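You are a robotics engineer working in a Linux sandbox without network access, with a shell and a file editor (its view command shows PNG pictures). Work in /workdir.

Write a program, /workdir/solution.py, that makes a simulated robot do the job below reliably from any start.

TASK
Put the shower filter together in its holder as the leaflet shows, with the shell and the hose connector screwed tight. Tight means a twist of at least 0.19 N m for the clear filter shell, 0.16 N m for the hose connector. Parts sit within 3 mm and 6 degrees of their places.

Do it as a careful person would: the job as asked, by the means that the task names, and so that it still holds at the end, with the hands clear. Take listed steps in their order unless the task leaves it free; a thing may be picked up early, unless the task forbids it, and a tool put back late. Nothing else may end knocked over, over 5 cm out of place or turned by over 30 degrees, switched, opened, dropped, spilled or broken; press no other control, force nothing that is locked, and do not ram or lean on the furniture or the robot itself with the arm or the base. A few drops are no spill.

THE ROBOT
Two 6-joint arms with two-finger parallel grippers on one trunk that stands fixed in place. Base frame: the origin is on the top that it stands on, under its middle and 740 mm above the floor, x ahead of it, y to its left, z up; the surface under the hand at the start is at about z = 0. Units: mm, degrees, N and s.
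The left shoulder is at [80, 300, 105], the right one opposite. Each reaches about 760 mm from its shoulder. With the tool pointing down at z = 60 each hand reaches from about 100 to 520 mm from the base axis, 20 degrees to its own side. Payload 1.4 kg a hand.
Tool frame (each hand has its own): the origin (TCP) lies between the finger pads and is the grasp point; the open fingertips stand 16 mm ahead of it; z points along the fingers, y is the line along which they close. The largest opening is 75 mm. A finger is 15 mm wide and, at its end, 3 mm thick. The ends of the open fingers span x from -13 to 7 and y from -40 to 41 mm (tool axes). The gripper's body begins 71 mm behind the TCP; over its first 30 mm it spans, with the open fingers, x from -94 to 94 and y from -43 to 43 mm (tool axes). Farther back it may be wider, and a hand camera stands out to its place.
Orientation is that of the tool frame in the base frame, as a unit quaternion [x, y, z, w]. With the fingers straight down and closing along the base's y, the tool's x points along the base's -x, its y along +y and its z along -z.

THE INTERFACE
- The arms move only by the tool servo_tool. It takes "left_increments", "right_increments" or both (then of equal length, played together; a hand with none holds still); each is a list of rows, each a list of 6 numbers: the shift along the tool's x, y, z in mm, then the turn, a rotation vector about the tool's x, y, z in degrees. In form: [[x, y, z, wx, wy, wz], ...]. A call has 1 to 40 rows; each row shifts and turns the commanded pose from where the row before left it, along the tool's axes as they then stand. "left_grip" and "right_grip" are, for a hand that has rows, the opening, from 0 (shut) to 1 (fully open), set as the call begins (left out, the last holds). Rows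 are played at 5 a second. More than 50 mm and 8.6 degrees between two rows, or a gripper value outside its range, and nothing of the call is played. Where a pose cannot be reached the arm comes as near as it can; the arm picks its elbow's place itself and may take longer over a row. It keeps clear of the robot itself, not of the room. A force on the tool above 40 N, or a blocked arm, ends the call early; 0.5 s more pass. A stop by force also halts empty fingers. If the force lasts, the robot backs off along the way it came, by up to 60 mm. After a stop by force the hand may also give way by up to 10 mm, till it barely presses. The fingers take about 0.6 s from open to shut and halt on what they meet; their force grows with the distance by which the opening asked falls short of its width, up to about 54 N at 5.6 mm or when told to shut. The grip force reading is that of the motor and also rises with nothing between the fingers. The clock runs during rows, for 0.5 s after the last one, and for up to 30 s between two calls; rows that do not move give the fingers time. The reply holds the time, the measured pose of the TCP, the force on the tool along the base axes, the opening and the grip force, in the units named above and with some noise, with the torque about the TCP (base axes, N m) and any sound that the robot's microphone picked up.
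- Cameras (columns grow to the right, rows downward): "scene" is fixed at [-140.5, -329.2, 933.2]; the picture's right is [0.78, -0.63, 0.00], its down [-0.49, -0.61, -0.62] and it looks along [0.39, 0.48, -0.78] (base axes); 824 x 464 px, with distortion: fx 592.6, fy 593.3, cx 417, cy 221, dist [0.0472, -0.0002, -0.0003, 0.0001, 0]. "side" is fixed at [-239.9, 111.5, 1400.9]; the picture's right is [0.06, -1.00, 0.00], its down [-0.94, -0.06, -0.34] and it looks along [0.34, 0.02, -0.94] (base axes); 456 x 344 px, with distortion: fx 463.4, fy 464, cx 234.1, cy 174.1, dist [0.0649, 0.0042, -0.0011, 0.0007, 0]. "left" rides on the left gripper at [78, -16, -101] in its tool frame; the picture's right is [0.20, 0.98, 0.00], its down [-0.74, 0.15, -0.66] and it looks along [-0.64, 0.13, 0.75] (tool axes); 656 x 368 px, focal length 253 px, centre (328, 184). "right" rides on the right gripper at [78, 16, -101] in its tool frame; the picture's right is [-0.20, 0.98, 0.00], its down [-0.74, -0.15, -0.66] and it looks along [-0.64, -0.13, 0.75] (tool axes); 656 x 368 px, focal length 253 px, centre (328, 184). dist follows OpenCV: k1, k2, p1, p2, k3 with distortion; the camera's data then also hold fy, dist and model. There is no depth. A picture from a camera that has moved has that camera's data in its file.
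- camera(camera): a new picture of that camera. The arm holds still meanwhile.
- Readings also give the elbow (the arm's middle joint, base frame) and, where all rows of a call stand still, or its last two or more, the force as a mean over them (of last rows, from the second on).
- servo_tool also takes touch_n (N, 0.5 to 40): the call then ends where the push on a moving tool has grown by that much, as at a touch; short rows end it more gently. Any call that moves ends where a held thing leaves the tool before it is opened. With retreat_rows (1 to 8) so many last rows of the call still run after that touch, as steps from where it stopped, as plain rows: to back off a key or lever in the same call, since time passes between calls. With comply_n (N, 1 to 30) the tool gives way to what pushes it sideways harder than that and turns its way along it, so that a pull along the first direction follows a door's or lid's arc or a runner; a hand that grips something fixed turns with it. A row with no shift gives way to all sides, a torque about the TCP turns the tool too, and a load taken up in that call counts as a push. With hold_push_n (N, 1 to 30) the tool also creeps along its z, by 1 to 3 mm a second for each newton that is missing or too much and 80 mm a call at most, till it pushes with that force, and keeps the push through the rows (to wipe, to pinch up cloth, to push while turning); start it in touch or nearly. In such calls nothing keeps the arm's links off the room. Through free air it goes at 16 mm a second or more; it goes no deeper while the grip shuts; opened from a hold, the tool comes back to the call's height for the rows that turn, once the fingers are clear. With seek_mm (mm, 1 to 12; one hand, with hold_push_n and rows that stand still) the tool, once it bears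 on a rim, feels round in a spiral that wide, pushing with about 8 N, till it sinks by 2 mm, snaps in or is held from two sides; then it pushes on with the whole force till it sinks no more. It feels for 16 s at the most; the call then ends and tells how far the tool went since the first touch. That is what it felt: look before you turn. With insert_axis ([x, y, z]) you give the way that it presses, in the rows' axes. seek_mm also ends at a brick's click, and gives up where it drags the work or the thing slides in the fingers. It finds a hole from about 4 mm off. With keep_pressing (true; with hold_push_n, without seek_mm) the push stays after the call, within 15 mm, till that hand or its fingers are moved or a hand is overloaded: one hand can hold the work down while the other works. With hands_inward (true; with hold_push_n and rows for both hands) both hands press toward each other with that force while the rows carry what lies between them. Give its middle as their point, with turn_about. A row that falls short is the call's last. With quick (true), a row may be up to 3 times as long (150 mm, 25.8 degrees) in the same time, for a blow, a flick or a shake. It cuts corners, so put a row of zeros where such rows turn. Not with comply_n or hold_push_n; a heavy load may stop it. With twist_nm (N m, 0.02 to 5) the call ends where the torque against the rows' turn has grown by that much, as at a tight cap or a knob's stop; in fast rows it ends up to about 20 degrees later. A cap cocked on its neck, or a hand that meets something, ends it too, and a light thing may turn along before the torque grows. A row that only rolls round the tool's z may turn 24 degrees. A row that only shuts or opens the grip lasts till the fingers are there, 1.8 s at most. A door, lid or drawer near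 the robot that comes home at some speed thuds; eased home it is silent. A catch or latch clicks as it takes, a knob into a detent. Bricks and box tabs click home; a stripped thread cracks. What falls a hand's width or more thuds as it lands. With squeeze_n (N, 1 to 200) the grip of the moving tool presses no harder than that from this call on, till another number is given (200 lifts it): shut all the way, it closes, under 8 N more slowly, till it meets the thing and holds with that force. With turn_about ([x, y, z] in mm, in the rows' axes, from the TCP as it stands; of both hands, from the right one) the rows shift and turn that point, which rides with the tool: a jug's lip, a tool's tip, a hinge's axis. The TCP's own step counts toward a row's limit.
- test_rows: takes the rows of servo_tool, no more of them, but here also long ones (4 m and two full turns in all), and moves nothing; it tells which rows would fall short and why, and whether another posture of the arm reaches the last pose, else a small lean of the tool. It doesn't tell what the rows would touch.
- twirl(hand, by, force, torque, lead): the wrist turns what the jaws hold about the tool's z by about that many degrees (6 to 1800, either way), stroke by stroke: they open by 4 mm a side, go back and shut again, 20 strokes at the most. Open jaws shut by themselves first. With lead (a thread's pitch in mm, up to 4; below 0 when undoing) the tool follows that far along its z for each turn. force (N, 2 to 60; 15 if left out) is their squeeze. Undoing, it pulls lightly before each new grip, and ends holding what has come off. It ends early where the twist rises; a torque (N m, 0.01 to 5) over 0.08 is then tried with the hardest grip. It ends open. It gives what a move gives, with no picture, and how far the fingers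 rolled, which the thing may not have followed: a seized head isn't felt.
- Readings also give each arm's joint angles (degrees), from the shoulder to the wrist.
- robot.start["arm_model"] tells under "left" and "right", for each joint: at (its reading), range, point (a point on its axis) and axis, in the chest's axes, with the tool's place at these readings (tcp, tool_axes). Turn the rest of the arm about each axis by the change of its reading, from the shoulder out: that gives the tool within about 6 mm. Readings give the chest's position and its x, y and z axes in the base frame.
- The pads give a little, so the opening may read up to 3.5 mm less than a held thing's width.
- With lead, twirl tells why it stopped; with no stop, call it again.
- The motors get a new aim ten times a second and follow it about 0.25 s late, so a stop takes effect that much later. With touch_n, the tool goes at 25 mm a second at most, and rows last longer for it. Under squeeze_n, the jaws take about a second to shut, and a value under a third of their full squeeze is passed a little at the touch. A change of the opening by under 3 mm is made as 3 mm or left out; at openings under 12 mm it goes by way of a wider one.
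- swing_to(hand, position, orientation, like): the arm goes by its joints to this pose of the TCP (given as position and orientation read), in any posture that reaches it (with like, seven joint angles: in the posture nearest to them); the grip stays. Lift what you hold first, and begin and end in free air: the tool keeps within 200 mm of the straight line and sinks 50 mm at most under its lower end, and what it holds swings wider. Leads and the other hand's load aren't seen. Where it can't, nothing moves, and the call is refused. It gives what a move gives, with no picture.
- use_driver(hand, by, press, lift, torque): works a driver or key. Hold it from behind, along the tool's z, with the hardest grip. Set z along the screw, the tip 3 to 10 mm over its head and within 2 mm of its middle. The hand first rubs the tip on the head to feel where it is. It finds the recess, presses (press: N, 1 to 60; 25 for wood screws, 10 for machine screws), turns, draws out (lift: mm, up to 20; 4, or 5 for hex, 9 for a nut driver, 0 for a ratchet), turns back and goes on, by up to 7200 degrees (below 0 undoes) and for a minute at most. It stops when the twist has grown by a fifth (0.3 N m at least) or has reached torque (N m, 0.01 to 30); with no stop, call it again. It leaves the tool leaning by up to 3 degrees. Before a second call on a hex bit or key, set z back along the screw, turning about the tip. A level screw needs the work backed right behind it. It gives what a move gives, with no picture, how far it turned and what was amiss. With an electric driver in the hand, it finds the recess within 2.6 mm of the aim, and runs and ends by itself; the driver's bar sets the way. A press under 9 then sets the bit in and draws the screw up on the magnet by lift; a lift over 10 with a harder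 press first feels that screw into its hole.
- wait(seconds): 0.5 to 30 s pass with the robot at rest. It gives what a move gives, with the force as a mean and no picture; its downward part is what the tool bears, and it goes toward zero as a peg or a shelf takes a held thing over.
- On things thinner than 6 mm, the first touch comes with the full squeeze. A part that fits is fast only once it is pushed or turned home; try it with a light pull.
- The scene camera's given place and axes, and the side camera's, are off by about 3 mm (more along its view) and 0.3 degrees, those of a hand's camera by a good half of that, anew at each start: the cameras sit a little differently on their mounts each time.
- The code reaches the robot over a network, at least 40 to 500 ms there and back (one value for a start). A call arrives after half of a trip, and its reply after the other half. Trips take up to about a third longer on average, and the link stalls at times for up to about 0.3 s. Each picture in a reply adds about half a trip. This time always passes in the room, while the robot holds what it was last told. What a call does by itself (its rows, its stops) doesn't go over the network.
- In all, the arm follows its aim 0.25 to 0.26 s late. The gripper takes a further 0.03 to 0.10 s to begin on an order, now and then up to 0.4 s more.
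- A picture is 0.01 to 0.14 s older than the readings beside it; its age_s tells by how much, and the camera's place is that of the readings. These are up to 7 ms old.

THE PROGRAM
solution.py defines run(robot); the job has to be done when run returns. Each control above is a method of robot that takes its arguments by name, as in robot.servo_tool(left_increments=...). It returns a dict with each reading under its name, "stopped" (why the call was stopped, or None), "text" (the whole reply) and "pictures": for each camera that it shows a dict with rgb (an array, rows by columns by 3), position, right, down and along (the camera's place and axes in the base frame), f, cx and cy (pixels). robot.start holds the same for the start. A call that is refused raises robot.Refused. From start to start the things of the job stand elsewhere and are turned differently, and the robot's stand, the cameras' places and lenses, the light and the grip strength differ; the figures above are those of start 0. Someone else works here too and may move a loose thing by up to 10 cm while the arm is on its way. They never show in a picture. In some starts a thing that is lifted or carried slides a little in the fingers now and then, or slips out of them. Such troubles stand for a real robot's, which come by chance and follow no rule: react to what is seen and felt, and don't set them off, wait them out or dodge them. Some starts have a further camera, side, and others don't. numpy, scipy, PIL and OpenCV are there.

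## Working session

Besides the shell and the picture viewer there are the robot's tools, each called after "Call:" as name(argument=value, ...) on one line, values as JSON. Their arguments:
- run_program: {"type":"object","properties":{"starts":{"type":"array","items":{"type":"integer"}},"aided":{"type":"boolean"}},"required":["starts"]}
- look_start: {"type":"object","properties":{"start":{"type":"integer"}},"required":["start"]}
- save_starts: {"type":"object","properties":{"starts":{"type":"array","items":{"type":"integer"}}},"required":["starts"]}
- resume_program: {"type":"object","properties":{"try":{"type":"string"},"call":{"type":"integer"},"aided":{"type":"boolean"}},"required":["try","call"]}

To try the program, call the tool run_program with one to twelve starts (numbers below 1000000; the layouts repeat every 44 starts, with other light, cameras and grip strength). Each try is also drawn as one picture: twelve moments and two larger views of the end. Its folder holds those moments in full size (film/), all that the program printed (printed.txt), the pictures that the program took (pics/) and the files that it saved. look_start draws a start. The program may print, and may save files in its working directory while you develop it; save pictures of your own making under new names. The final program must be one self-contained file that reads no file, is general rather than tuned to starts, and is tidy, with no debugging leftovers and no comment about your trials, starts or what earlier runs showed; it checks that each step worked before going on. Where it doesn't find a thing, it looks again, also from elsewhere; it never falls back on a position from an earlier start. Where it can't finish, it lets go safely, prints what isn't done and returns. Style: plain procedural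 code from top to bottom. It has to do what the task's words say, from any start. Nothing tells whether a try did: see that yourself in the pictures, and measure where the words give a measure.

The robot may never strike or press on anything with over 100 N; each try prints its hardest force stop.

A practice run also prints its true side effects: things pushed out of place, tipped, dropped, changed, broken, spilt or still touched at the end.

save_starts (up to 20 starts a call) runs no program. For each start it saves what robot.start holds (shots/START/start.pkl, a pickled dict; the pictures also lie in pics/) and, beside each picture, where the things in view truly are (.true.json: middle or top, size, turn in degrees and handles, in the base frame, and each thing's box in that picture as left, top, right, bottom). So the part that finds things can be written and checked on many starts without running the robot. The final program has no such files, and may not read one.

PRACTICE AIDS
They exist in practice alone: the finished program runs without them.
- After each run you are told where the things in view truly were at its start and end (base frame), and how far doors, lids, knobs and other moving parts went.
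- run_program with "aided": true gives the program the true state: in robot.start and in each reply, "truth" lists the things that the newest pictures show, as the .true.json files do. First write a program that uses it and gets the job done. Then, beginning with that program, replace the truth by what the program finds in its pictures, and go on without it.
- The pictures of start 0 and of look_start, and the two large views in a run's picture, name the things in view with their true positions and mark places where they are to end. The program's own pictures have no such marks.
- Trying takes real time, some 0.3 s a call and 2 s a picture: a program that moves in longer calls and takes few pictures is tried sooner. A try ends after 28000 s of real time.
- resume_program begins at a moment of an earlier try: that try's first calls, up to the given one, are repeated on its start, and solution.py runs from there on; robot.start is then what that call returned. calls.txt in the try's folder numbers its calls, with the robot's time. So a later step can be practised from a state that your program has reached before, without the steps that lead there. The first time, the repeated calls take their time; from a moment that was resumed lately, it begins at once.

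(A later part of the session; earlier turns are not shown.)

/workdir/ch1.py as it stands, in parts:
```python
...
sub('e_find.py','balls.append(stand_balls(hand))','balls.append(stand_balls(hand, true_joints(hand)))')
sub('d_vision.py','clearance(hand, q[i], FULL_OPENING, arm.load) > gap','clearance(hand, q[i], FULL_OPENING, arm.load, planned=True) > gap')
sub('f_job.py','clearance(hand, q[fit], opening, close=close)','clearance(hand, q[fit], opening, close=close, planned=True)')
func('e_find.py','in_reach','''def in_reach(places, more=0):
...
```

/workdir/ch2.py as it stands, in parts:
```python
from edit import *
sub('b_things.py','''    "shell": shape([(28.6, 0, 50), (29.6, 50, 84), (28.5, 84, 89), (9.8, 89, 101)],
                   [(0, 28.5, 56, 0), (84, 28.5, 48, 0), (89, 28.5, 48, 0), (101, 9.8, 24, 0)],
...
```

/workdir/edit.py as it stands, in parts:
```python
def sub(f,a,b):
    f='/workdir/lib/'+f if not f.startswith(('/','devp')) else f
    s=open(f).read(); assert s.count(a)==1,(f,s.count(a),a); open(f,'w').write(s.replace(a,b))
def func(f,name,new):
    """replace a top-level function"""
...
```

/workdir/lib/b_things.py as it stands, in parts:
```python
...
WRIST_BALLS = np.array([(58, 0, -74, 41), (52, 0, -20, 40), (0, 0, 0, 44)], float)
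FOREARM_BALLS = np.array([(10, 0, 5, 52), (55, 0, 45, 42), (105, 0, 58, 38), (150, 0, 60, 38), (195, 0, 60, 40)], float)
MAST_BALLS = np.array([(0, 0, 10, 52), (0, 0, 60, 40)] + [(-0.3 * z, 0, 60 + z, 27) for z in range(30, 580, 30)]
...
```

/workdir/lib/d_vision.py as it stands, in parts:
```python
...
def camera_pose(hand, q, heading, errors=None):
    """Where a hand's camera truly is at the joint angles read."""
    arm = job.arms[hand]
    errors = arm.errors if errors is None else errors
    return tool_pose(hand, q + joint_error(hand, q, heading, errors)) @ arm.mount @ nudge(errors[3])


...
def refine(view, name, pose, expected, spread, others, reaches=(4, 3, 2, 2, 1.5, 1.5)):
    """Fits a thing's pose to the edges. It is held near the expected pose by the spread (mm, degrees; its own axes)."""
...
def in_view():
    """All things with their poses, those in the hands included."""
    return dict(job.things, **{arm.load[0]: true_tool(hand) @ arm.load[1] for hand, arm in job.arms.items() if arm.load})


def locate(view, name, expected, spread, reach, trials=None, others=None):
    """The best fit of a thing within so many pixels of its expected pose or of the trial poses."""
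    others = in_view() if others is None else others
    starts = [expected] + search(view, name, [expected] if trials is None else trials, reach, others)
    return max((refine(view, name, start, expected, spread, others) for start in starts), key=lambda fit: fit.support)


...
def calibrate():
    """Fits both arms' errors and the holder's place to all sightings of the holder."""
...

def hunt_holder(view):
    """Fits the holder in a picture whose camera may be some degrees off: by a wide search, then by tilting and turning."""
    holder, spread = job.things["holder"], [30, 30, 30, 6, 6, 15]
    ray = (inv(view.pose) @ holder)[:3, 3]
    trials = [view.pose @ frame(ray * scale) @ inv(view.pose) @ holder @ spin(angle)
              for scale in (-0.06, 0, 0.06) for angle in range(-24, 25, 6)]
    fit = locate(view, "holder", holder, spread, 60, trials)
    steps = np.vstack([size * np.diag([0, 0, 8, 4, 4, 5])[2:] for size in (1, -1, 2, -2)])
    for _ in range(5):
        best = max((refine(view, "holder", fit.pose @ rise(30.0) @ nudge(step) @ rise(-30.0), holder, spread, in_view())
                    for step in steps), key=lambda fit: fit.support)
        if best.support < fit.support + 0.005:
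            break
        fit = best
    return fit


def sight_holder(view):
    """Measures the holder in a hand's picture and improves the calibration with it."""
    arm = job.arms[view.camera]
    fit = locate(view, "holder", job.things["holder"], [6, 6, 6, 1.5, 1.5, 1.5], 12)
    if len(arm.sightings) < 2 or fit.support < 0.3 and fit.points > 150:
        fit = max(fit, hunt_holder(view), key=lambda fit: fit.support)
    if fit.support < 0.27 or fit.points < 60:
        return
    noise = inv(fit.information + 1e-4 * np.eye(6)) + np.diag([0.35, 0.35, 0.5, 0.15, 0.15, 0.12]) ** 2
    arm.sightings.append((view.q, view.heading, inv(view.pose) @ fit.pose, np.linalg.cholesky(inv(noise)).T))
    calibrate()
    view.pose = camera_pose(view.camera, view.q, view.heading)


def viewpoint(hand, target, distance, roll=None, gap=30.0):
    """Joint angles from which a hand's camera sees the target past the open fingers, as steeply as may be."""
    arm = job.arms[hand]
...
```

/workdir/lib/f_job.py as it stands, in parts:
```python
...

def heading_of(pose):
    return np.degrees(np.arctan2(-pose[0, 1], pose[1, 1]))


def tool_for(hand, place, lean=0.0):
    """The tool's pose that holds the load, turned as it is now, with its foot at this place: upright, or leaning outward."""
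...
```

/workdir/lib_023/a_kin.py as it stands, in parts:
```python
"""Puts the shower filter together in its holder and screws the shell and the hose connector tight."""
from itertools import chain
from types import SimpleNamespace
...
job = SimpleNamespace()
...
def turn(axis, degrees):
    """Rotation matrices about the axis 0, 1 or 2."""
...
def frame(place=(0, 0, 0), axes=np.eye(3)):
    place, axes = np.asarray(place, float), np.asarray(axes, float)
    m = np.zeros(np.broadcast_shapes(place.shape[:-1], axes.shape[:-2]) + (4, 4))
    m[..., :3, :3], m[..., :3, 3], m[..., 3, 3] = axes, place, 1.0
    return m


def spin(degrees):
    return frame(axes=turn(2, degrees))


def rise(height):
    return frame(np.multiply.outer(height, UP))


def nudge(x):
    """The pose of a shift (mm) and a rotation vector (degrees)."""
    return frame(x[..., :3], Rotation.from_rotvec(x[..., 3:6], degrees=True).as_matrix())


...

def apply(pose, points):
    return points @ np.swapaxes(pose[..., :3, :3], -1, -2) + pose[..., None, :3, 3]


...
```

```bash
cd /workdir && for s in 20 21 59; do echo == $s; grep -v "   low\|   dip\|   trimmed\|  stroke\|   tight\|  fit \|STATE\| servo\| camera" runs/026_start$s/log.txt | cut -c1-200 | head -90; done; cat devp/hook.py
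```

```text
== 20
   8.4   detect leaflet pic 3 ['scene', 'scene'] 0.31 (array([559., -99.,   0.]), array([0., 0., 1.])) []
   8.4   detect holder pic 3 ['scene', 'scene'] 0.53 (array([303., -13.,  30.]), array([0., 0., 1.])) []
   8.4   detect strainer pic 3 ['scene', 'scene'] 0.85 (array([189., -98.,  14.]), array([0., 0., 1.])) [([190.0, -96.0, 14.0], 0)]
   8.4   detect sleeve pic 3 ['scene', 'scene'] 0.00 None [([385.0, 34.0, 38.0], 0)]
   8.4   detect core pic 3 ['scene', 'scene'] 0.74 (array([ 326., -173.,   13.]), array([-0.6,  0.8,  0. ])) [([308.0, -149.0, 38.0], 0)]
   8.4   detect shell pic 3 ['scene', 'scene'] 0.00 None [([325.0, 161.0, 29.0], 90)]
   8.4   detect connector pic 3 ['scene', 'scene'] 1.51 (array([ 387., -203.,   18.]), array([0., 0., 1.])) [([386.0, -199.0, 18.0], 0)]
   8.4   >> learn_arm ['right'] call 3
  29.5   >> learn_arm ['left'] call 11
  56.3   >> inspect ['strainer', 'right'] call 20
  69.5    see_part connector 0.26 0.52
  69.5   detect strainer pic 23 ['right'] 0.67 (array([193., -98.,  14.]), array([0., 0., 1.])) [([190.0, -96.0, 14.0], 0)]
  69.5    guess [1.5  1.45 0.51] [193. -99.  15.] [ 0. -0.  1.]
  69.5    guess [1.51 1.46 0.52] [193. -99.  15.] [ 0. -0.  1.]
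  69.5    guess [0.77 0.77 0.18] [ 197. -103.   11.] [ 0.8  0.3 -0.5]
  69.5    guess [0.51 0.51 0.16] [ 189. -101.   15.] [-0.8 -0.2 -0.5]
  69.5   >> inspect ['core', 'right'] call 23
  74.5    see_part strainer 0.0 0.0
  74.5    see_part connector 0.58 0.59
  74.5   detect core pic 25 ['right'] 0.75 (array([ 308., -159.,   38.]), array([0., 0., 1.])) [([308.0, -149.0, 38.0], 0)]
  74.5    guess [0.04 0.04 0.09] [ 352. -165.   11.] [-0.6  0.8 -0. ]
  74.5    guess [1.72 1.67 0.62] [ 309. -158.   37.] [-0.  0.  1.]
  74.5    guess [0.81 0.81 0.18] [ 314. -157.   20.] [1.  0.2 0.2]
  74.5    guess [0.83 0.83 0.19] [ 316. -157.   17.] [-1.  -0.2 -0.2]
  81.0    see_part strainer 0.61 0.54
  81.0    see_part connector 0.28 0.54
  81.0   detect core pic 27 ['right'] 0.76 (array([ 309., -156.,   38.]), array([0., 0., 1.])) [([308.0, -149.0, 38.0], 0)]
  81.0    guess [1.7  1.65 0.63] [ 309. -155.   38.] [-0.  0.  1.]
  81.0    guess [1.68 1.63 0.62] [ 308. -155.   38.] [-0.  0.  1.]
  81.0    guess [0.84 0.84 0.19] [ 334. -153.   14.] [1.  0.1 0. ]
  81.0    guess [0.82 0.82 0.19] [ 332. -153.   12.] [-1.  -0.1 -0. ]
  81.0   >> inspect ['connector', 'right'] call 27
  86.1    see_part strainer 0.0 0.0
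  86.1    see_part core 0.67 0.31
  86.1   detect connector pic 29 ['right'] 0.70 (array([ 386., -210.,   18.]), array([0., 0., 1.])) [([386.0, -199.0, 18.0], 0)]
  86.1    guess [1.42 1.37 0.48] [ 384. -210.   20.] [-0.  0.  1.]
  86.1    guess [1.43 1.38 0.48] [ 384. -210.   19.] [-0.  0.  1.]
  86.1    guess [0.78 0.78 0.19] [ 386. -209.   15.] [ 0.8  0.4 -0.4]
  86.1    guess [0.62 0.62 0.15] [ 384. -210.   15.] [-0.9 -0.4  0. ]
  86.1   >> find ['sleeve'] call 29
  92.1   detect sleeve pic 31 ['scene'] 0.70 (array([ 351., -112.,   21.]), array([1. , 0.1, 0. ])) [([385.0, 34.0, 38.0], 0)]
  92.1   >> inspect ['sleeve', 'right'] call 31
  98.3    see_part strainer 0.0 0.0
  98.3    see_part core 0.34 0.58
  98.3    see_part connector 0.41 0.49
  98.3   detect sleeve pic 33 ['right'] 0.14 (array([393.,  24.,  38.]), array([0., 0., 1.])) [([385.0, 34.0, 38.0], 0)]
  98.3    guess [-0.44 -0.44  0.05] [ 317. -104.   20.] [ 1.   0.1 -0. ]
 104.5   detect sleeve pic 35 ['right'] 0.00 None [([385.0, 34.0, 38.0], 0)]
 115.3   detect sleeve pic 38 ['right'] 0.00 None [([385.0, 34.0, 38.0], 0)]
 131.0   detect sleeve pic 41 ['left'] 0.00 None [([385.0, 34.0, 38.0], 0)]
 141.6   detect sleeve pic 44 ['left'] 0.00 None [([385.0, 34.0, 38.0], 0)]
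 157.7   detect sleeve pic 47 ['right'] 0.00 None [([385.0, 34.0, 38.0], 0)]
 168.4   detect sleeve pic 50 ['right'] 0.24 (array([ 542., -274.,   21.]), array([-0.1,  1. ,  0. ])) [([385.0, 34.0, 38.0], 0)]
 181.7   detect sleeve pic 53 ['left'] 0.49 (array([605., 118.,  21.]), array([1. , 0.2, 0. ])) [([385.0, 34.0, 38.0], 0)]
 181.7   >> inspect ['sleeve', 'left'] call 53
 194.2    see_part strainer 0.0 0.0
 194.2    see_part core 0.0 0.0
 194.2    see_part connector 0.0 0.0
 194.2   detect sleeve pic 56 ['left'] 0.61 (array([603., 108.,  21.]), array([1. , 0.2, 0. ])) [([385.0, 34.0, 38.0], 0)]
 194.2    guess [0.98 0.98 0.27] [599. 108.  20.] [ 1.   0.1 -0. ]
 194.2    guess [0.98 0.93 0.2 ] [585. 115.  39.] [0.  0.4 0.9]
 194.2    guess [0.99 0.99 0.27] [599. 108.  20.] [1.  0.1 0. ]
 194.2    guess [0.9  0.9  0.21] [599. 108.  20.] [-1.  -0.1 -0. ]
 194.2   >> find ['shell'] call 56
 201.3   detect shell pic 58 ['scene'] 0.62 (array([ 364., -101.,   29.]), array([1. , 0.3, 0. ])) [([325.0, 161.0, 29.0], 90)]
 201.3   >> inspect ['shell', 'right'] call 58
 207.0    see_part strainer 0.0 0.0
 207.0    see_part core 0.05 0.0
 207.0    see_part connector 0.47 0.5
 207.0   detect shell pic 60 ['right'] 0.78 (array([332., 153.,  29.]), array([ 1., -0.,  0.])) [([325.0, 161.0, 29.0], 90)]
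 207.0    guess [-0.34 -0.35  0.05] [329. -88.  29.] [1.  0.3 0. ]
 207.0    guess [0.62 0.58 0.06] [326.  82.  49.] [ 0. -0.  1.]
 207.0    guess [1.34 1.15 0.23] [335. 154.  27.] [ 1.   0.2 -0. ]
 207.0    guess [0.87 0.87 0.11] [322. 152.  28.] [-1.  -0.1 -0. ]
 213.1    see_part strainer 0.0 0.0
 213.1    see_part core 0.0 0.0
 213.1    see_part connector 0.0 0.0
 213.1   detect shell pic 62 ['right'] 0.39 (array([277., 115.,  29.]), array([0.8, 0.6, 0. ])) [([273.0, 120.0, 29.0], 90)]
 213.1    guess [0.13 0.08 0.03] [298. 136.  27.] [ 1.   0.2 -0. ]
 213.1    guess [0.51 0.5  0.12] [274. 122.  56.] [-0.5 -0.   0.9]
 213.1    guess [0.92 0.66 0.19] [280. 115.  29.] [0.8 0.6 0. ]
 213.1    guess [0.79 0.79 0.29] [266. 104.  28.] [-0.8 -0.6 -0. ]
 216.5    see_part strainer 0.0 0.0
 216.5    see_part core 0.09 0.81
 216.5    see_part connector 0.32 0.52
 216.5   detect shell pic 64 ['right'] 0.69 (array([268., 108.,  29.]), array([-0.9, -0.5,  0. ])) [([273.0, 120.0, 29.0], 90)]
 216.5    guess [1.47 1.36 0.4 ] [282. 115.  28.] [0.8 0.6 0. ]
 216.5    guess [0.5  0.47 0.14] [269.  84.  60.] [-0.5  0.1  0.9]
 216.5    guess [0.92 0.92 0.15] [270. 108.  28.] [-0.8 -0.6 -0. ]
 216.5    guess [1.28 1.18 0.28] [282. 116.  28.] [0.8 0.6 0. ]
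== 21
   8.7   detect leaflet pic 3 ['scene', 'scene'] 0.35 (array([601., 183.,   0.]), array([0., 0., 1.])) []
   8.7   detect holder pic 3 ['scene', 'scene'] 0.60 (array([291.,  44.,  30.]), array([0., 0., 1.])) []
   8.7   detect strainer pic 3 ['scene', 'scene'] 1.79 (array([124., 121.,  14.]), array([0., 0., 1.])) [([130.0, 119.0, 14.0], 0)]
   8.7   detect sleeve pic 3 ['scene', 'scene'] 1.60 (array([264., 188.,  21.]), array([0.6, 0.8, 0. ])) [([255.0, 166.0, 38.0], 0)]
   8.7   detect core pic 3 ['scene', 'scene'] 0.14 (array([228.,  28.,  38.]), array([0., 0., 1.])) [([231.0, 26.0, 38.0], 0)]
   8.7   detect shell pic 3 ['scene', 'scene'] 1.02 (array([315., 239.,  50.]), array([0., 0., 1.])) [([341.0, 276.0, 29.0], 90)]
   8.7   detect connector pic 3 ['scene', 'scene'] 0.80 (array([ 124., -141.,   18.]), array([0., 0., 1.])) [([131.0, -143.0, 18.0], 0)]
   8.7   >> learn_arm ['left'] call 3
  40.0   >> learn_arm ['right'] call 15
  77.5   >> inspect ['shell', 'left'] call 28
  87.8    see_part strainer 0.0 0.0
  87.8    see_part connector 0.0 0.0
  87.8   detect shell pic 31 ['left'] 0.60 (array([357., 279.,  29.]), array([0.9, 0.5, 0. ])) [([341.0, 276.0, 29.0], 90)]
  87.8    guess [0.55 0.51 0.07] [327. 262.  51.] [-0.  0.  1.]
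  87.8    guess [0.66 0.63 0.09] [338. 268.  51.] [-0.  0.  1.]
  87.8    guess [1.38 1.02 0.31] [346. 272.  28.] [-0.9 -0.5  0. ]
  87.8    guess [1.24 1.11 0.36] [356. 279.  28.] [0.9 0.5 0. ]
  92.0    see_part strainer 0.0 0.0
  92.0    see_part connector 0.0 0.0
  92.0   detect shell pic 33 ['left'] 0.48 (array([353., 274.,  29.]), array([0.9, 0.5, 0. ])) [([341.0, 276.0, 29.0], 90)]
  92.0    guess [1.13 1.02 0.36] [346. 269.  29.] [-0.9 -0.5  0. ]
  92.0    guess [0.22 0.16 0.08] [334. 262.  63.] [-0.2 -0.1  1. ]
  92.0    guess [0.82 0.82 0.23] [343. 267.  29.] [-0.9 -0.5 -0. ]
  92.0    guess [0.87 0.78 0.22] [355. 274.  31.] [0.9 0.5 0. ]
  92.0   >> inspect ['sleeve', 'left'] call 33
  97.5    see_part strainer 0.0 0.0
  97.5    see_part connector 0.0 0.0
  97.5   detect sleeve pic 35 ['left'] 0.71 (array([262., 167.,  38.]), array([0., 0., 1.])) [([255.0, 166.0, 38.0], 0)]
  97.5    guess [0.64 0.64 0.16] [265. 171.  25.] [0.6 0.8 0.1]
  97.5    guess [1.31 1.26 0.39] [261. 166.  39.] [0. 0. 1.]
  97.5    guess [0.68 0.68 0.17] [266. 176.  21.] [0.7 0.7 0. ]
  97.5    guess [0.57 0.57 0.21] [258. 170.  27.] [-0.7 -0.6  0.3]
  97.5   >> inspect ['strainer', 'left'] call 35
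 103.1    see_part sleeve -0.0 0.0
 103.1    see_part connector 0.57 0.43
 103.1   detect strainer pic 37 ['left'] 0.72 (array([135., 121.,  14.]), array([0., 0., 1.])) [([130.0, 119.0, 14.0], 0)]
 103.1    guess [1.5  1.45 0.49] [134. 122.  15.] [0. 0. 1.]
 103.1    guess [1.49 1.44 0.49] [134. 122.  15.] [0. 0. 1.]
 103.1    guess [0.78 0.78 0.19] [128. 116.  12.] [ 0.3 -0.8 -0.5]
 103.1    guess [0.49 0.49 0.15] [131. 125.  14.] [-0.3  0.8 -0.5]
 103.1   >> inspect ['connector', 'right'] call 37
 116.8    see_part strainer 0.81 0.32
 116.8    see_part sleeve 0.25 0.46
 116.8   detect connector pic 40 ['right'] 0.77 (array([ 143., -143.,   18.]), array([0., 0., 1.])) [([131.0, -143.0, 18.0], 0)]
 116.8    guess [1.48 1.43 0.49] [ 142. -146.   22.] [0. 0. 1.]
 116.8    guess [1.46 1.41 0.47] [ 142. -146.   21.] [0. 0. 1.]
 116.8    guess [0.83 0.83 0.14] [ 142. -140.   13.] [-0.1  0.9 -0.5]
 116.8    guess [0.62 0.62 0.12] [ 142. -147.   14.] [-0. -1. -0.]
 116.8   >> find ['core'] call 40
 124.5   detect core pic 42 ['scene'] 0.37 (array([434., 248.,  13.]), array([0.8, 0.6, 0. ])) [([231.0, 26.0, 38.0], 0)]
 124.5   >> inspect ['core', 'left'] call 42
 129.9    see_part strainer 0.0 0.0
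 129.9    see_part sleeve 0.0 0.0
 129.9    see_part connector 0.0 0.0
 129.9   detect core pic 44 ['left'] 0.00 None [([231.0, 26.0, 38.0], 0)]
 129.9    guess [-0.27 -0.27  0.05] [400. 271.  13.] [ 0.8  0.6 -0. ]
 136.7   detect core pic 46 ['left'] 0.00 None [([231.0, 26.0, 38.0], 0)]
 148.1   detect core pic 49 ['left'] 0.70 (array([ 555., -616.,   13.]), array([1., 0., 0.])) [([231.0, 26.0, 38.0], 0)]
 148.1   >> inspect ['core', 'right'] call 49
 162.7    see_part strainer 0.0 0.0
 162.7    see_part sleeve 0.0 0.0
 162.7    see_part connector 0.0 0.0
 162.7   detect core pic 52 ['right'] 0.00 None [([231.0, 26.0, 38.0], 0)]
 162.7    guess [0.27 0.27 0.25] [ 555. -670.   14.] [ 1.  0. -0.]
 175.8   detect core pic 55 ['left'] 0.00 None [([231.0, 26.0, 38.0], 0)]
 187.1   detect core pic 58 ['left'] 0.77 (array([230.,  13.,  38.]), array([0., 0., 1.])) [([231.0, 26.0, 38.0], 0)]
 187.1   >> inspect ['core', 'left'] call 58
 192.9    see_part strainer 0.65 0.43
 192.9    see_part sleeve -0.0 0.0
 192.9    see_part connector 0.0 0.0
 192.9   detect core pic 60 ['left'] 0.26 (array([255.,  43.,  13.]), array([0.8, 0.6, 0. ])) [([231.0, 26.0, 38.0], 0)]
 192.9    guess [0.97 0.92 0.47] [234.  26.  40.] [ 0. -0.  1.]
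 192.9    guess [0.97 0.92 0.47] [234.  26.  40.] [ 0. -0.  1.]
 192.9    guess [0.61 0.61 0.25] [255.  41.  13.] [ 0.8  0.6 -0. ]
 192.9    guess [0.53 0.53 0.19] [255.  41.  13.] [-0.8 -0.6  0. ]
 192.9   >> inspect ['strainer', 'left'] call 60
 199.1    see_part core 0.15 0.45
 199.1    see_part sleeve 0.62 0.58
 199.1    see_part connector 0.0 0.0
 199.1   detect strainer pic 62 ['left'] 0.72 (array([133., 119.,  14.]), array([0., 0., 1.])) [([130.0, 119.0, 14.0], 0)]
 199.1    guess [1.55 1.5  0.52] [132. 119.  14.] [ 0. -0.  1.]
 199.1    guess [1.55 1.5  0.51] [132. 120.  14.] [ 0. -0.  1.]
 199.1    guess [0.86 0.86 0.2 ] [133. 116.  11.] [ 0.8 -0.2 -0.5]
 199.1    guess [0.48 0.48 0.13] [128. 120.  13.] [-0.8  0.3 -0.5]
 199.1  plan strainer left 0 True 36 upright
 199.1   >> take ['strainer'] call 62
 206.1    see_part strainer 0.72 0.46
 212.2    see_part strainer 0.18 0.28
 222.4   >> seat ['left'] call 75
 229.9    off [-0.91 -2.18 36.59] tilt [-0.   0.3]
== 59
   8.8   detect leaflet pic 3 ['scene', 'scene'] 0.69 (array([ 552., -254.,    0.]), array([0., 0., 1.])) []
   8.8   detect holder pic 3 ['scene', 'scene'] 1.11 (array([ 292., -156.,   30.]), array([0., 0., 1.])) []
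   8.8   detect strainer pic 3 ['scene', 'scene'] 1.79 (array([302., -25.,  13.]), array([ 0.6, -0.6, -0.5])) [([312.0, -28.0, 14.0], 0)]
   8.8   detect sleeve pic 3 ['scene', 'scene'] 0.34 (array([599., -51.,  21.]), array([1., 0., 0.])) [([120.0, -471.0, 38.0], 0)]
   8.8   detect core pic 3 ['scene', 'scene'] 1.36 (array([352.,  61.,  38.]), array([0., 0., 1.])) [([362.0, 58.0, 38.0], 0)]
   8.8   detect shell pic 3 ['scene', 'scene'] 0.63 (array([355., -89.,  50.]), array([0., 0., 1.])) [([405.0, -122.0, 29.0], 90)]
   8.8   detect connector pic 3 ['scene', 'scene'] 1.67 (array([ 166., -161.,   15.]), array([ 0.5, -0.9,  0. ])) [([174.0, -164.0, 18.0], 0)]
   8.8   >> learn_arm ['right'] call 3
  32.2   >> learn_arm ['left'] call 11
  62.1   >> inspect ['core', 'left'] call 20
  66.4    see_part shell -0.0 0.0
  66.4   detect core pic 22 ['left'] 0.65 (array([367.,  55.,  38.]), array([0., 0., 1.])) [([362.0, 58.0, 38.0], 0)]
  66.4    guess [1.8  1.75 0.7 ] [368.  56.  34.] [-0. -0.  1.]
  66.4    guess [1.8  1.75 0.7 ] [368.  56.  35.] [-0. -0.  1.]
  66.4    guess [0.81 0.81 0.17] [384.  76.  13.] [0.6 0.8 0. ]
  66.4    guess [1.04 1.04 0.23] [375.  66.  27.] [-0.6 -0.7  0.5]
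  66.4   >> inspect ['strainer', 'right'] call 22
  81.8    see_part core 0.66 0.57
  81.8    see_part shell -0.17 0.06
  81.8   detect strainer pic 25 ['right'] 0.69 (array([317., -26.,  14.]), array([0., 0., 1.])) [([312.0, -28.0, 14.0], 0)]
  81.8    guess [0.71 0.71 0.15] [316. -38.  13.] [ 0.4 -0.3 -0.9]
  81.8    guess [1.52 1.47 0.52] [317. -27.  15.] [ 0. -0.  1.]
  81.8    guess [0.88 0.88 0.25] [320. -32.  11.] [ 0.7  0.4 -0.5]
  81.8    guess [0.44 0.44 0.1 ] [311. -33.  12.] [-0.7 -0.4 -0.5]
  81.8   >> inspect ['shell', 'right'] call 25
  85.7    see_part strainer 0.74 0.42
  85.7    see_part core -0.0 0.0
  85.7   detect shell pic 27 ['right'] 0.11 (array([ 381., -132.,   50.]), array([0., 0., 1.])) [([405.0, -122.0, 29.0], 90)]
  85.7    guess [0.22 0.15 0.12] [ 375. -130.   60.] [-0.3 -0.3  0.9]
  85.7   >> inspect ['connector', 'right'] call 27
  90.0    see_part strainer 0.25 0.37
  90.0    see_part core 0.05 0.83
  90.0   detect connector pic 29 ['right'] 0.58 (array([ 178., -161.,   18.]), array([0., 0., 1.])) [([174.0, -164.0, 18.0], 0)]
  90.0    guess [-0.01 -0.01  0.11] [ 174. -151.   20.] [ 0.6 -0.8 -0.1]
  90.0    guess [1.27 1.22 0.46] [ 176. -162.   20.] [ 0. -0.  1.]
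  90.0    guess [0.59 0.59 0.12] [ 177. -160.   16.] [ 0.3  0.9 -0.4]
  90.0    guess [0.48 0.48 0.11] [ 176. -162.   14.] [-0.3 -0.9 -0. ]
  90.0   >> find ['sleeve'] call 29
  97.5   detect sleeve pic 31 ['scene'] 0.27 (array([163.,  91.,  21.]), array([0.7, 0.7, 0. ])) [([120.0, -471.0, 38.0], 0)]
  97.5   >> inspect ['sleeve', 'left'] call 31
 105.4    see_part strainer 0.16 0.44
 105.4    see_part core 0.64 0.55
 105.4    see_part connector 0.57 0.41
 105.4   detect sleeve pic 33 ['left'] 0.00 None [([120.0, -471.0, 38.0], 0)]
 105.4    guess [-0.54 -0.54  0.03] [163. 121.  20.] [ 0.6  0.8 -0. ]
 120.9   detect sleeve pic 36 ['right'] 0.00 None [([120.0, -471.0, 38.0], 0)]
 132.3   detect sleeve pic 39 ['right'] 0.33 (array([ 495., -413.,   21.]), array([0., 1., 0.])) [([120.0, -471.0, 38.0], 0)]
 132.3   >> inspect ['sleeve', 'right'] call 39
 137.8    see_part strainer 0.0 0.0
 137.8    see_part core 0.0 0.0
 137.8    see_part connector 0.0 0.0
 137.8   detect sleeve pic 41 ['right'] 0.53 (array([ 636., -519.,   21.]), array([0.3, 1. , 0. ])) [([120.0, -471.0, 38.0], 0)]
 137.8    guess [0.87 0.87 0.38] [ 501. -404.   20.] [ 0.  1. -0.]
 137.8    guess [0.24 0.19 0.06] [ 640. -538.   33.] [-0.  0.  1.]
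 137.8    guess [0.58 0.58 0.05] [ 640. -523.   21.] [0.2 1.  0. ]
 137.8    guess [0.65 0.65 0.1 ] [ 641. -524.   21.] [-0.1 -1.   0. ]
 137.8   >> find ['shell'] call 41
 143.7   detect shell pic 43 ['scene'] 0.59 (array([ -22., -404.,   50.]), array([0., 0., 1.])) [([405.0, -122.0, 29.0], 90)]
 143.7   >> inspect ['shell', 'right'] call 43
 150.0    see_part strainer 0.0 0.0
 150.0    see_part core 0.0 0.0
 150.0    see_part connector 0.0 0.0
 150.0   detect shell pic 45 ['right'] 0.00 None [([405.0, -122.0, 29.0], 90)]
 150.0    guess [0.04 0.03 0.04] [ -68. -369.   64.] [0.4 0.3 0.9]
 163.5   detect shell pic 48 ['right'] 0.40 (array([ 383., -137.,   50.]), array([0., 0., 1.])) [([405.0, -122.0, 29.0], 90)]
 163.5   >> inspect ['shell', 'right'] call 48
 168.0    see_part strainer 0.78 0.32
 168.0    see_part core 0.49 0.48
 168.0    see_part connector 0.17 0.43
 168.0   detect shell pic 50 ['right'] 0.68 (array([ 414., -124.,   29.]), array([-1. ,  0.2,  0. ])) [([405.0, -122.0, 29.0], 90)]
 168.0    guess [0.59 0.56 0.07] [ 393. -151.   51.] [-0.  0.  1.]
 168.0    guess [0.57 0.53 0.07] [ 392. -154.   50.] [-0.  0.  1.]
 168.0    guess [1.42 0.98 0.25] [ 408. -123.   29.] [-1.   0.2  0. ]
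 168.0    guess [1.09 1.   0.25] [ 422. -128.   31.] [ 1.  -0.3  0. ]
 171.7    see_part strainer 0.49 0.4
 171.7    see_part core 0.64 0.55
 171.7    see_part connector 0.0 0.19
 171.7   detect shell pic 52 ['right'] 0.69 (array([ 414., -121.,   29.]), array([-1. ,  0.2,  0. ])) [([405.0, -122.0, 29.0], 90)]
 171.7    guess [1.5  1.12 0.29] [ 409. -123.   29.] [-1.   0.2  0. ]
 171.7    guess [0.53 0.45 0.07] [ 391. -155.   50.] [-0. -0.  1.]
 171.7    guess [1.49 1.12 0.3 ] [ 409. -123.   29.] [-1.   0.2  0. ]
 171.7    guess [1.2  1.04 0.24] [ 422. -126.   29.] [ 1.  -0.2 -0. ]
 171.7   >> inspect ['sleeve', 'right'] call 52
 180.3    see_part strainer 0.0 0.0
 180.3    see_part core 0.0 0.0
 180.3    see_part connector 0.0 0.0
 180.3   detect sleeve pic 54 ['right'] 0.28 (array([ 498., -410.,   21.]), array([0., 1., 0.])) [([120.0, -471.0, 38.0], 0)]
 180.3    guess [0.75 0.75 0.32] [ 498. -410.   19.] [ 0.  1. -0.]
 180.3    guess [0.2  0.15 0.16] [ 516. -427.   52.] [0.1 0.  1. ]
 180.3    guess [0.74 0.74 0.32] [ 498. -410.   19.] [ 0.  1. -0.]
import pickle, time, sys, os, traceback
np.set_printoptions(precision=2, suppress=True, linewidth=200)
LOG = open('log.txt', 'w')
_print = print
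def print(*a):
    _print('%6.1f' % (job.reply['time'] if hasattr(job, 'reply') else 0), *a, file=LOG); LOG.flush()
    if a and isinstance(a[0], str) and not a[0].startswith(' '): _print(*a)
SNAP = {}; REC = []; FITS = []; NPIC = [0]
class Wrap:
    def __init__(s, r): s.r = r; s.start = r.start; s.Refused = r.Refused
    def __getattr__(s, k):
        def f(**kw):
            out = getattr(s.r, k)(**kw)
            REC.append((k, kw, {a: b for a, b in out.items() if a != 'pictures'}))
            if k == 'camera':
                NPIC[0] = len(REC)
                SNAP[len(REC)] = pickle.dumps({a: b for a, b in vars(job).items() if a not in ('robot', 'reply')})
                for t in out.get('truth', []): TRUTH[t['name']] = t
            if out.get('stopped') or 'out of reach' in out.get('text', '') or 'ound' in out.get('text', '') or 'hear' in out.get('text', ''): print('  REPLY', len(REC), out.get('stopped'), [l for l in out['text'].split('\n') if not l.startswith(('left_', 'right_', 'chest', 'time'))])
            return out
        return f
TRUTH = {}
def overlay(view, name, poses, others, size=330):
    uvs = [traced(view, name, p, others)[1] for p in poses]
    al = np.vstack(uvs + [pixels(view, apply(inv(view.pose) @ poses[-1], np.zeros((1, 3)))).clip(0, 300)][:0 if len(uvs[-1]) else 1])
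    h, w = view.free.shape
    if not len(al): al = np.array([[0, 0], [w, h]])
    lo = np.maximum(al.min(0) - 12, 0).astype(int); hi = np.minimum(al.max(0) + 12, [w, h]).astype(int)
    sc = size / max(hi - lo)
    im = cv2.resize(np.ascontiguousarray(view.rgb[lo[1]:hi[1], lo[0]:hi[0], ::-1]), None, fx=sc, fy=sc, interpolation=cv2.INTER_CUBIC)
    for k, uv in enumerate(uvs):
        for p in (uv - lo + .5) * sc - .5: cv2.circle(im, (int(round(p[0])), int(round(p[1]))), 1, (0, 0, 255) if k == len(uvs) - 1 else (0, 255, 0), -1)
    return im
_locate = locate
def locate(view, name, expected, spread, reach, trials=None, others=None):
    fit = _locate(view, name, expected, spread, reach, trials, others)
    oth = dict(in_view() if others is None else others)
    FITS.append(dict(pic=NPIC[0], name=name, camera=view.camera, vpose=view.pose, free=np.packbits(view.free), expected=expected, spread=spread, reach=reach, trials=trials, others=oth, pose=fit.pose, support=fit.support, caller=sys._getframe(1).f_code.co_name))
    print('  fit', len(FITS) - 1, 'pic', NPIC[0], view.camera, FITS[-1]['caller'], name, 'sup %.2f' % fit.support, fit.points, nudge_of(inv(expected) @ fit.pose).round(1), 'at', fit.pose[:3, 3].round(1))
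    return fit
def dump():
    pickle.dump(dict(rec=REC, fits=FITS), open('log.pkl', 'wb'))
NAMES = {'filter strainer': 'strainer', 'carbon core': 'core', 'pleated sleeve': 'sleeve', 'clear filter shell': 'shell', 'hose connector': 'connector'}
def truepose(t):
    if t['name'] == 'leaflet': return frame([*t['centre'][:2], 0], turn(2, t['yaw'] + 90))
    if t['tilt'] < 5: return frame([*t['centre'][:2], 0])
    R = turn(2, t['yaw'] + 180) @ turn(1, 90)
    return frame(np.array(t['centre']) - R[:, 2] * SHAPES[NAMES[t['name']]].height / 2, R)
```

```bash
cd /workdir && grep -n "Trouble\|>> \|REPLY\| plan " runs/026_start21/log.txt | cut -c1-220 | sed -n 15,80p; cat runs/026_start21/printed.txt | tail -20
```

```text
231: 245.3   >> let_go ['left'] call 85
232: 251.5   >> review_stack [] call 89
237: 251.5   >> inspect ['core', 'right'] call 89
248: 265.9   >> find ['core'] call 92
250: 274.7   >> inspect ['core', 'left'] call 94
263: 298.3   >> inspect ['core', 'right'] call 101
276: 335.7   >> inspect ['core', 'left'] call 110
298: 370.3   >> inspect ['core', 'left'] call 118
318: 376.2  plan core left 15 True 1 upright
319: 376.2   >> take ['core'] call 120
329: 397.4   >> seat ['left'] call 132
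396: 517.7   >> let_go ['left'] call 194
397: 526.8   >> review_stack [] call 198
406: 526.8  plan core left 15 True 41 upright
407: 526.8   >> take ['core'] call 198
411: 545.7   >> seat ['left'] call 207
426: 575.0   >> let_go ['left'] call 222
427: 583.6   >> review_stack [] call 226
436: 583.6  plan core left 15 True 44 upright
437: 583.6   >> take ['core'] call 226
441: 604.7   >> seat ['left'] call 236
462: 636.3   >> let_go ['left'] call 253
463: 645.4   >> review_stack [] call 257
472: 645.4  plan core right 25 True 41 upright
473: 645.4   >> take ['core'] call 257
477: 699.3   >> seat ['right'] call 280
498: 730.1   >> let_go ['right'] call 296
499: 737.1   >> review_stack [] call 300
504: 737.1   >> inspect ['sleeve', 'left'] call 300
521: 748.3  plan sleeve left 20 True 4 upright
522: 748.3   >> take ['sleeve'] call 303
532: 766.9   >> seat ['left'] call 315
565: 806.1   >> let_go ['left'] call 335
566: 814.9   >> review_stack [] call 339
581: 814.9  plan sleeve left 20 True 42 upright
582: 814.9   >> take ['sleeve'] call 339
586: 831.6   >> seat ['left'] call 347
587: 831.6 Trouble: the hand cannot reach the holder with the sleeve
588: 831.6   >> recover [] call 347
589: 834.5 Trouble: the arm does not reach along its way
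591: 834.5   >> find ['sleeve'] call 348
593: 844.8   >> inspect ['sleeve', 'left'] call 351
601: 863.5   REPLY 355 None ["left joints allow a turn about the tool's z of: [40.0, -210.0]", 'heard: thud']
604: 892.9   >> inspect ['sleeve', 'right'] call 360
615: 951.7   >> inspect ['sleeve', 'left'] call 372
617: 970.0   >> inspect ['sleeve', 'left'] call 376
635: 987.6   >> inspect ['sleeve', 'left'] call 381
643:1084.2 Trouble: the sleeve is nowhere to be seen
644:1084.2   >> recover [] call 402
645:1086.9   >> put_down ['left'] call 403
646:1091.6 Trouble: the sleeve has slipped out of the fingers
648:1091.6   >> find ['sleeve'] call 405
650:1100.4   >> inspect ['sleeve', 'left'] call 408
667:1104.4  plan sleeve left -40 False 47 lying
668:1104.4   >> take ['sleeve'] call 410
685:1122.1   >> put_down ['left'] call 420
689:1140.4   >> let_go ['left'] call 425
691:1144.2   >> inspect ['sleeve', 'left'] call 427
708:1148.3  plan sleeve left 20 True 4 upright
709:1148.3   >> take ['sleeve'] call 429
719:1166.8   >> seat ['left'] call 439
764:1223.8   >> let_go ['left'] call 467
765:1232.8   >> review_stack [] call 471
780:1232.8  plan sleeve left 25 True 40 upright
781:1232.8   >> take ['sleeve'] call 471
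785:1248.7   >> seat ['left'] call 478
Trouble: the hand cannot reach the holder with the sleeve
Trouble: the arm does not reach along its way
Trouble: the sleeve is nowhere to be seen
Trouble: the sleeve has slipped out of the fingers
Trouble: the hand cannot reach the holder with the sleeve
Not done: the core is not in place; the sleeve is not in place; the shell is not in place; the connector is not in place
```

```bash
cd /workdir && cp -r lib lib_026 && cat edit.py && cat hh.py && cat > /tmp/e1.py <<'EOF'
from edit import *
sub('b_things.py', "FOREARM_BALLS = np.array([(10, 0, 5, 52), (55, 0, 45, 42), (105, 0, 58, 38), (150, 0, 60, 38), (195, 0, 60, 40)], float)",
    "FOREARM_BALLS = np.array([(10, 0, 5, 52), (20, 0, 55, 48), (80, 0, 58, 40), (135, 0, 60, 38), (190, 0, 60, 40)], float)")
sub('a_kin.py', "from itertools import chain", "from itertools import accumulate, chain")
func('d_vision.py', 'hunt_holder', '''
def hunt_holder(view, doubt):
    """Fits the holder, turned by up to so many degrees, in a picture whose camera may be some degrees off."""
    holder, spread = job.things["holder"], [30, 30, 30, 6, 6, doubt]
    ray = (inv(view.pose) @ holder)[:3, 3]
    trials = [view.pose @ frame(ray * scale) @ inv(view.pose) @ holder @ spin(angle)
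              for scale in (-0.06, 0, 0.06) for angle in range(-doubt, doubt + 1, 6)]
    fit = locate(view, "holder", holder, spread, 60, trials)
    steps = np.vstack([size * np.diag([0, 0, 8, 4, 4, 5])[2:] for size in (1, -1, 2, -2)])
    for _ in range(5):
        best = max((refine(view, "holder", fit.pose @ rise(30.0) @ nudge(step) @ rise(-30.0), holder, spread, in_view())
                    for step in steps), key=lambda fit: fit.support)
        if best.support < fit.support + 0.005:
            break
        fit = best
    return fit
''')
func('d_vision.py', 'sight_holder', '''
def sight_holder(view):
    """Measures the holder in a hand's picture and improves the calibration with it."""
    arm, first = job.arms[view.camera], not any(arm.sightings for arm in job.arms.values())
    fit = locate(view, "holder", job.things["holder"], [6, 6, 6, 1.5, 1.5, 1.5], 12)
    if len(arm.sightings) < 2 or fit.support < 0.3 and fit.points > 150:
        fit = max(fit, hunt_holder(view, 90 if first else 18), key=lambda fit: fit.support)
    if fit.support < 0.27 or fit.points < 60:
        return
    if first:
        job.holder_guess = frame(job.holder_guess[:3, 3], turn(2, heading_of(fit.pose)))
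    noise = inv(fit.information + 1e-4 * np.eye(6)) + np.diag([0.35, 0.35, 0.5, 0.15, 0.15, 0.12]) ** 2
    arm.sightings.append((view.q, view.heading, inv(view.pose) @ fit.pose, np.linalg.cholesky(inv(noise)).T))
    calibrate()
    view.pose = camera_pose(view.camera, view.q, view.heading)
''')
sub('f_job.py', '''def heading_of(pose):
    return np.degrees(np.arctan2(-pose[0, 1], pose[1, 1]))


''', '')
sub('a_kin.py', '''def apply(pose, points):''', '''def heading_of(pose):
    return np.degrees(np.arctan2(-pose[0, 1], pose[1, 1]))


def apply(pose, points):''')
EOF
python3 /tmp/e1.py 2>&1 || PYTHONPATH=. python3 /tmp/e1.py
```

```text
def sub(f,a,b):
    f='/workdir/lib/'+f if not f.startswith(('/','devp')) else f
    s=open(f).read(); assert s.count(a)==1,(f,s.count(a),a); open(f,'w').write(s.replace(a,b))
def func(f,name,new):
    """replace a top-level function"""
    import re
    f='/workdir/lib/'+f
    s=open(f).read(); m=re.search(r'^def %s\(.*?(?=^\S|\Z)'%name,s[s.index('def %s('%name):],re.S|re.M)
    i=s.index('def %s('%name); rest=s[i:]; k=re.search(r'\n\n\n(?=\S)',rest)
    j=i+(k.start() if k else len(rest.rstrip('\n')))
    if new.strip(): s=s[:i]+new.strip('\n')+s[j:]
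    else: s=s[:i]+s[j+3:]
    open(f,'w').write(s)
from env import *
import time
rng=np.random.default_rng(0)
for d in sorted(sum([glob.glob('runs/'+a+'*') for a in sys.argv[1:]],[])):
    L=loadrun(d); H=[F for F in L['fits'] if F['caller']=='sight_holder']
    row=[]; t0=time.time()
    for F in [F for F in H if F['reach']>20][:4]:
        v=snapview(L,F['pic']); h=job.things['holder'].copy(); s=[hunt_holder(v).support]
        for k in range(2):
            job.things['holder']=frame([*rng.uniform(-15,15,2),0])@frame(h[:3,3],turn(2,rng.choice([-1,1])*rng.uniform(8,20))); s.append(hunt_holder(v).support)
        row.append('%.2f>'%F['support']+'/'.join('%2.0f'%(100*x) for x in s))
    print(d[5:].ljust(12),'  '.join(row),'%.1fs'%((time.time()-t0)/12),flush=True)
```

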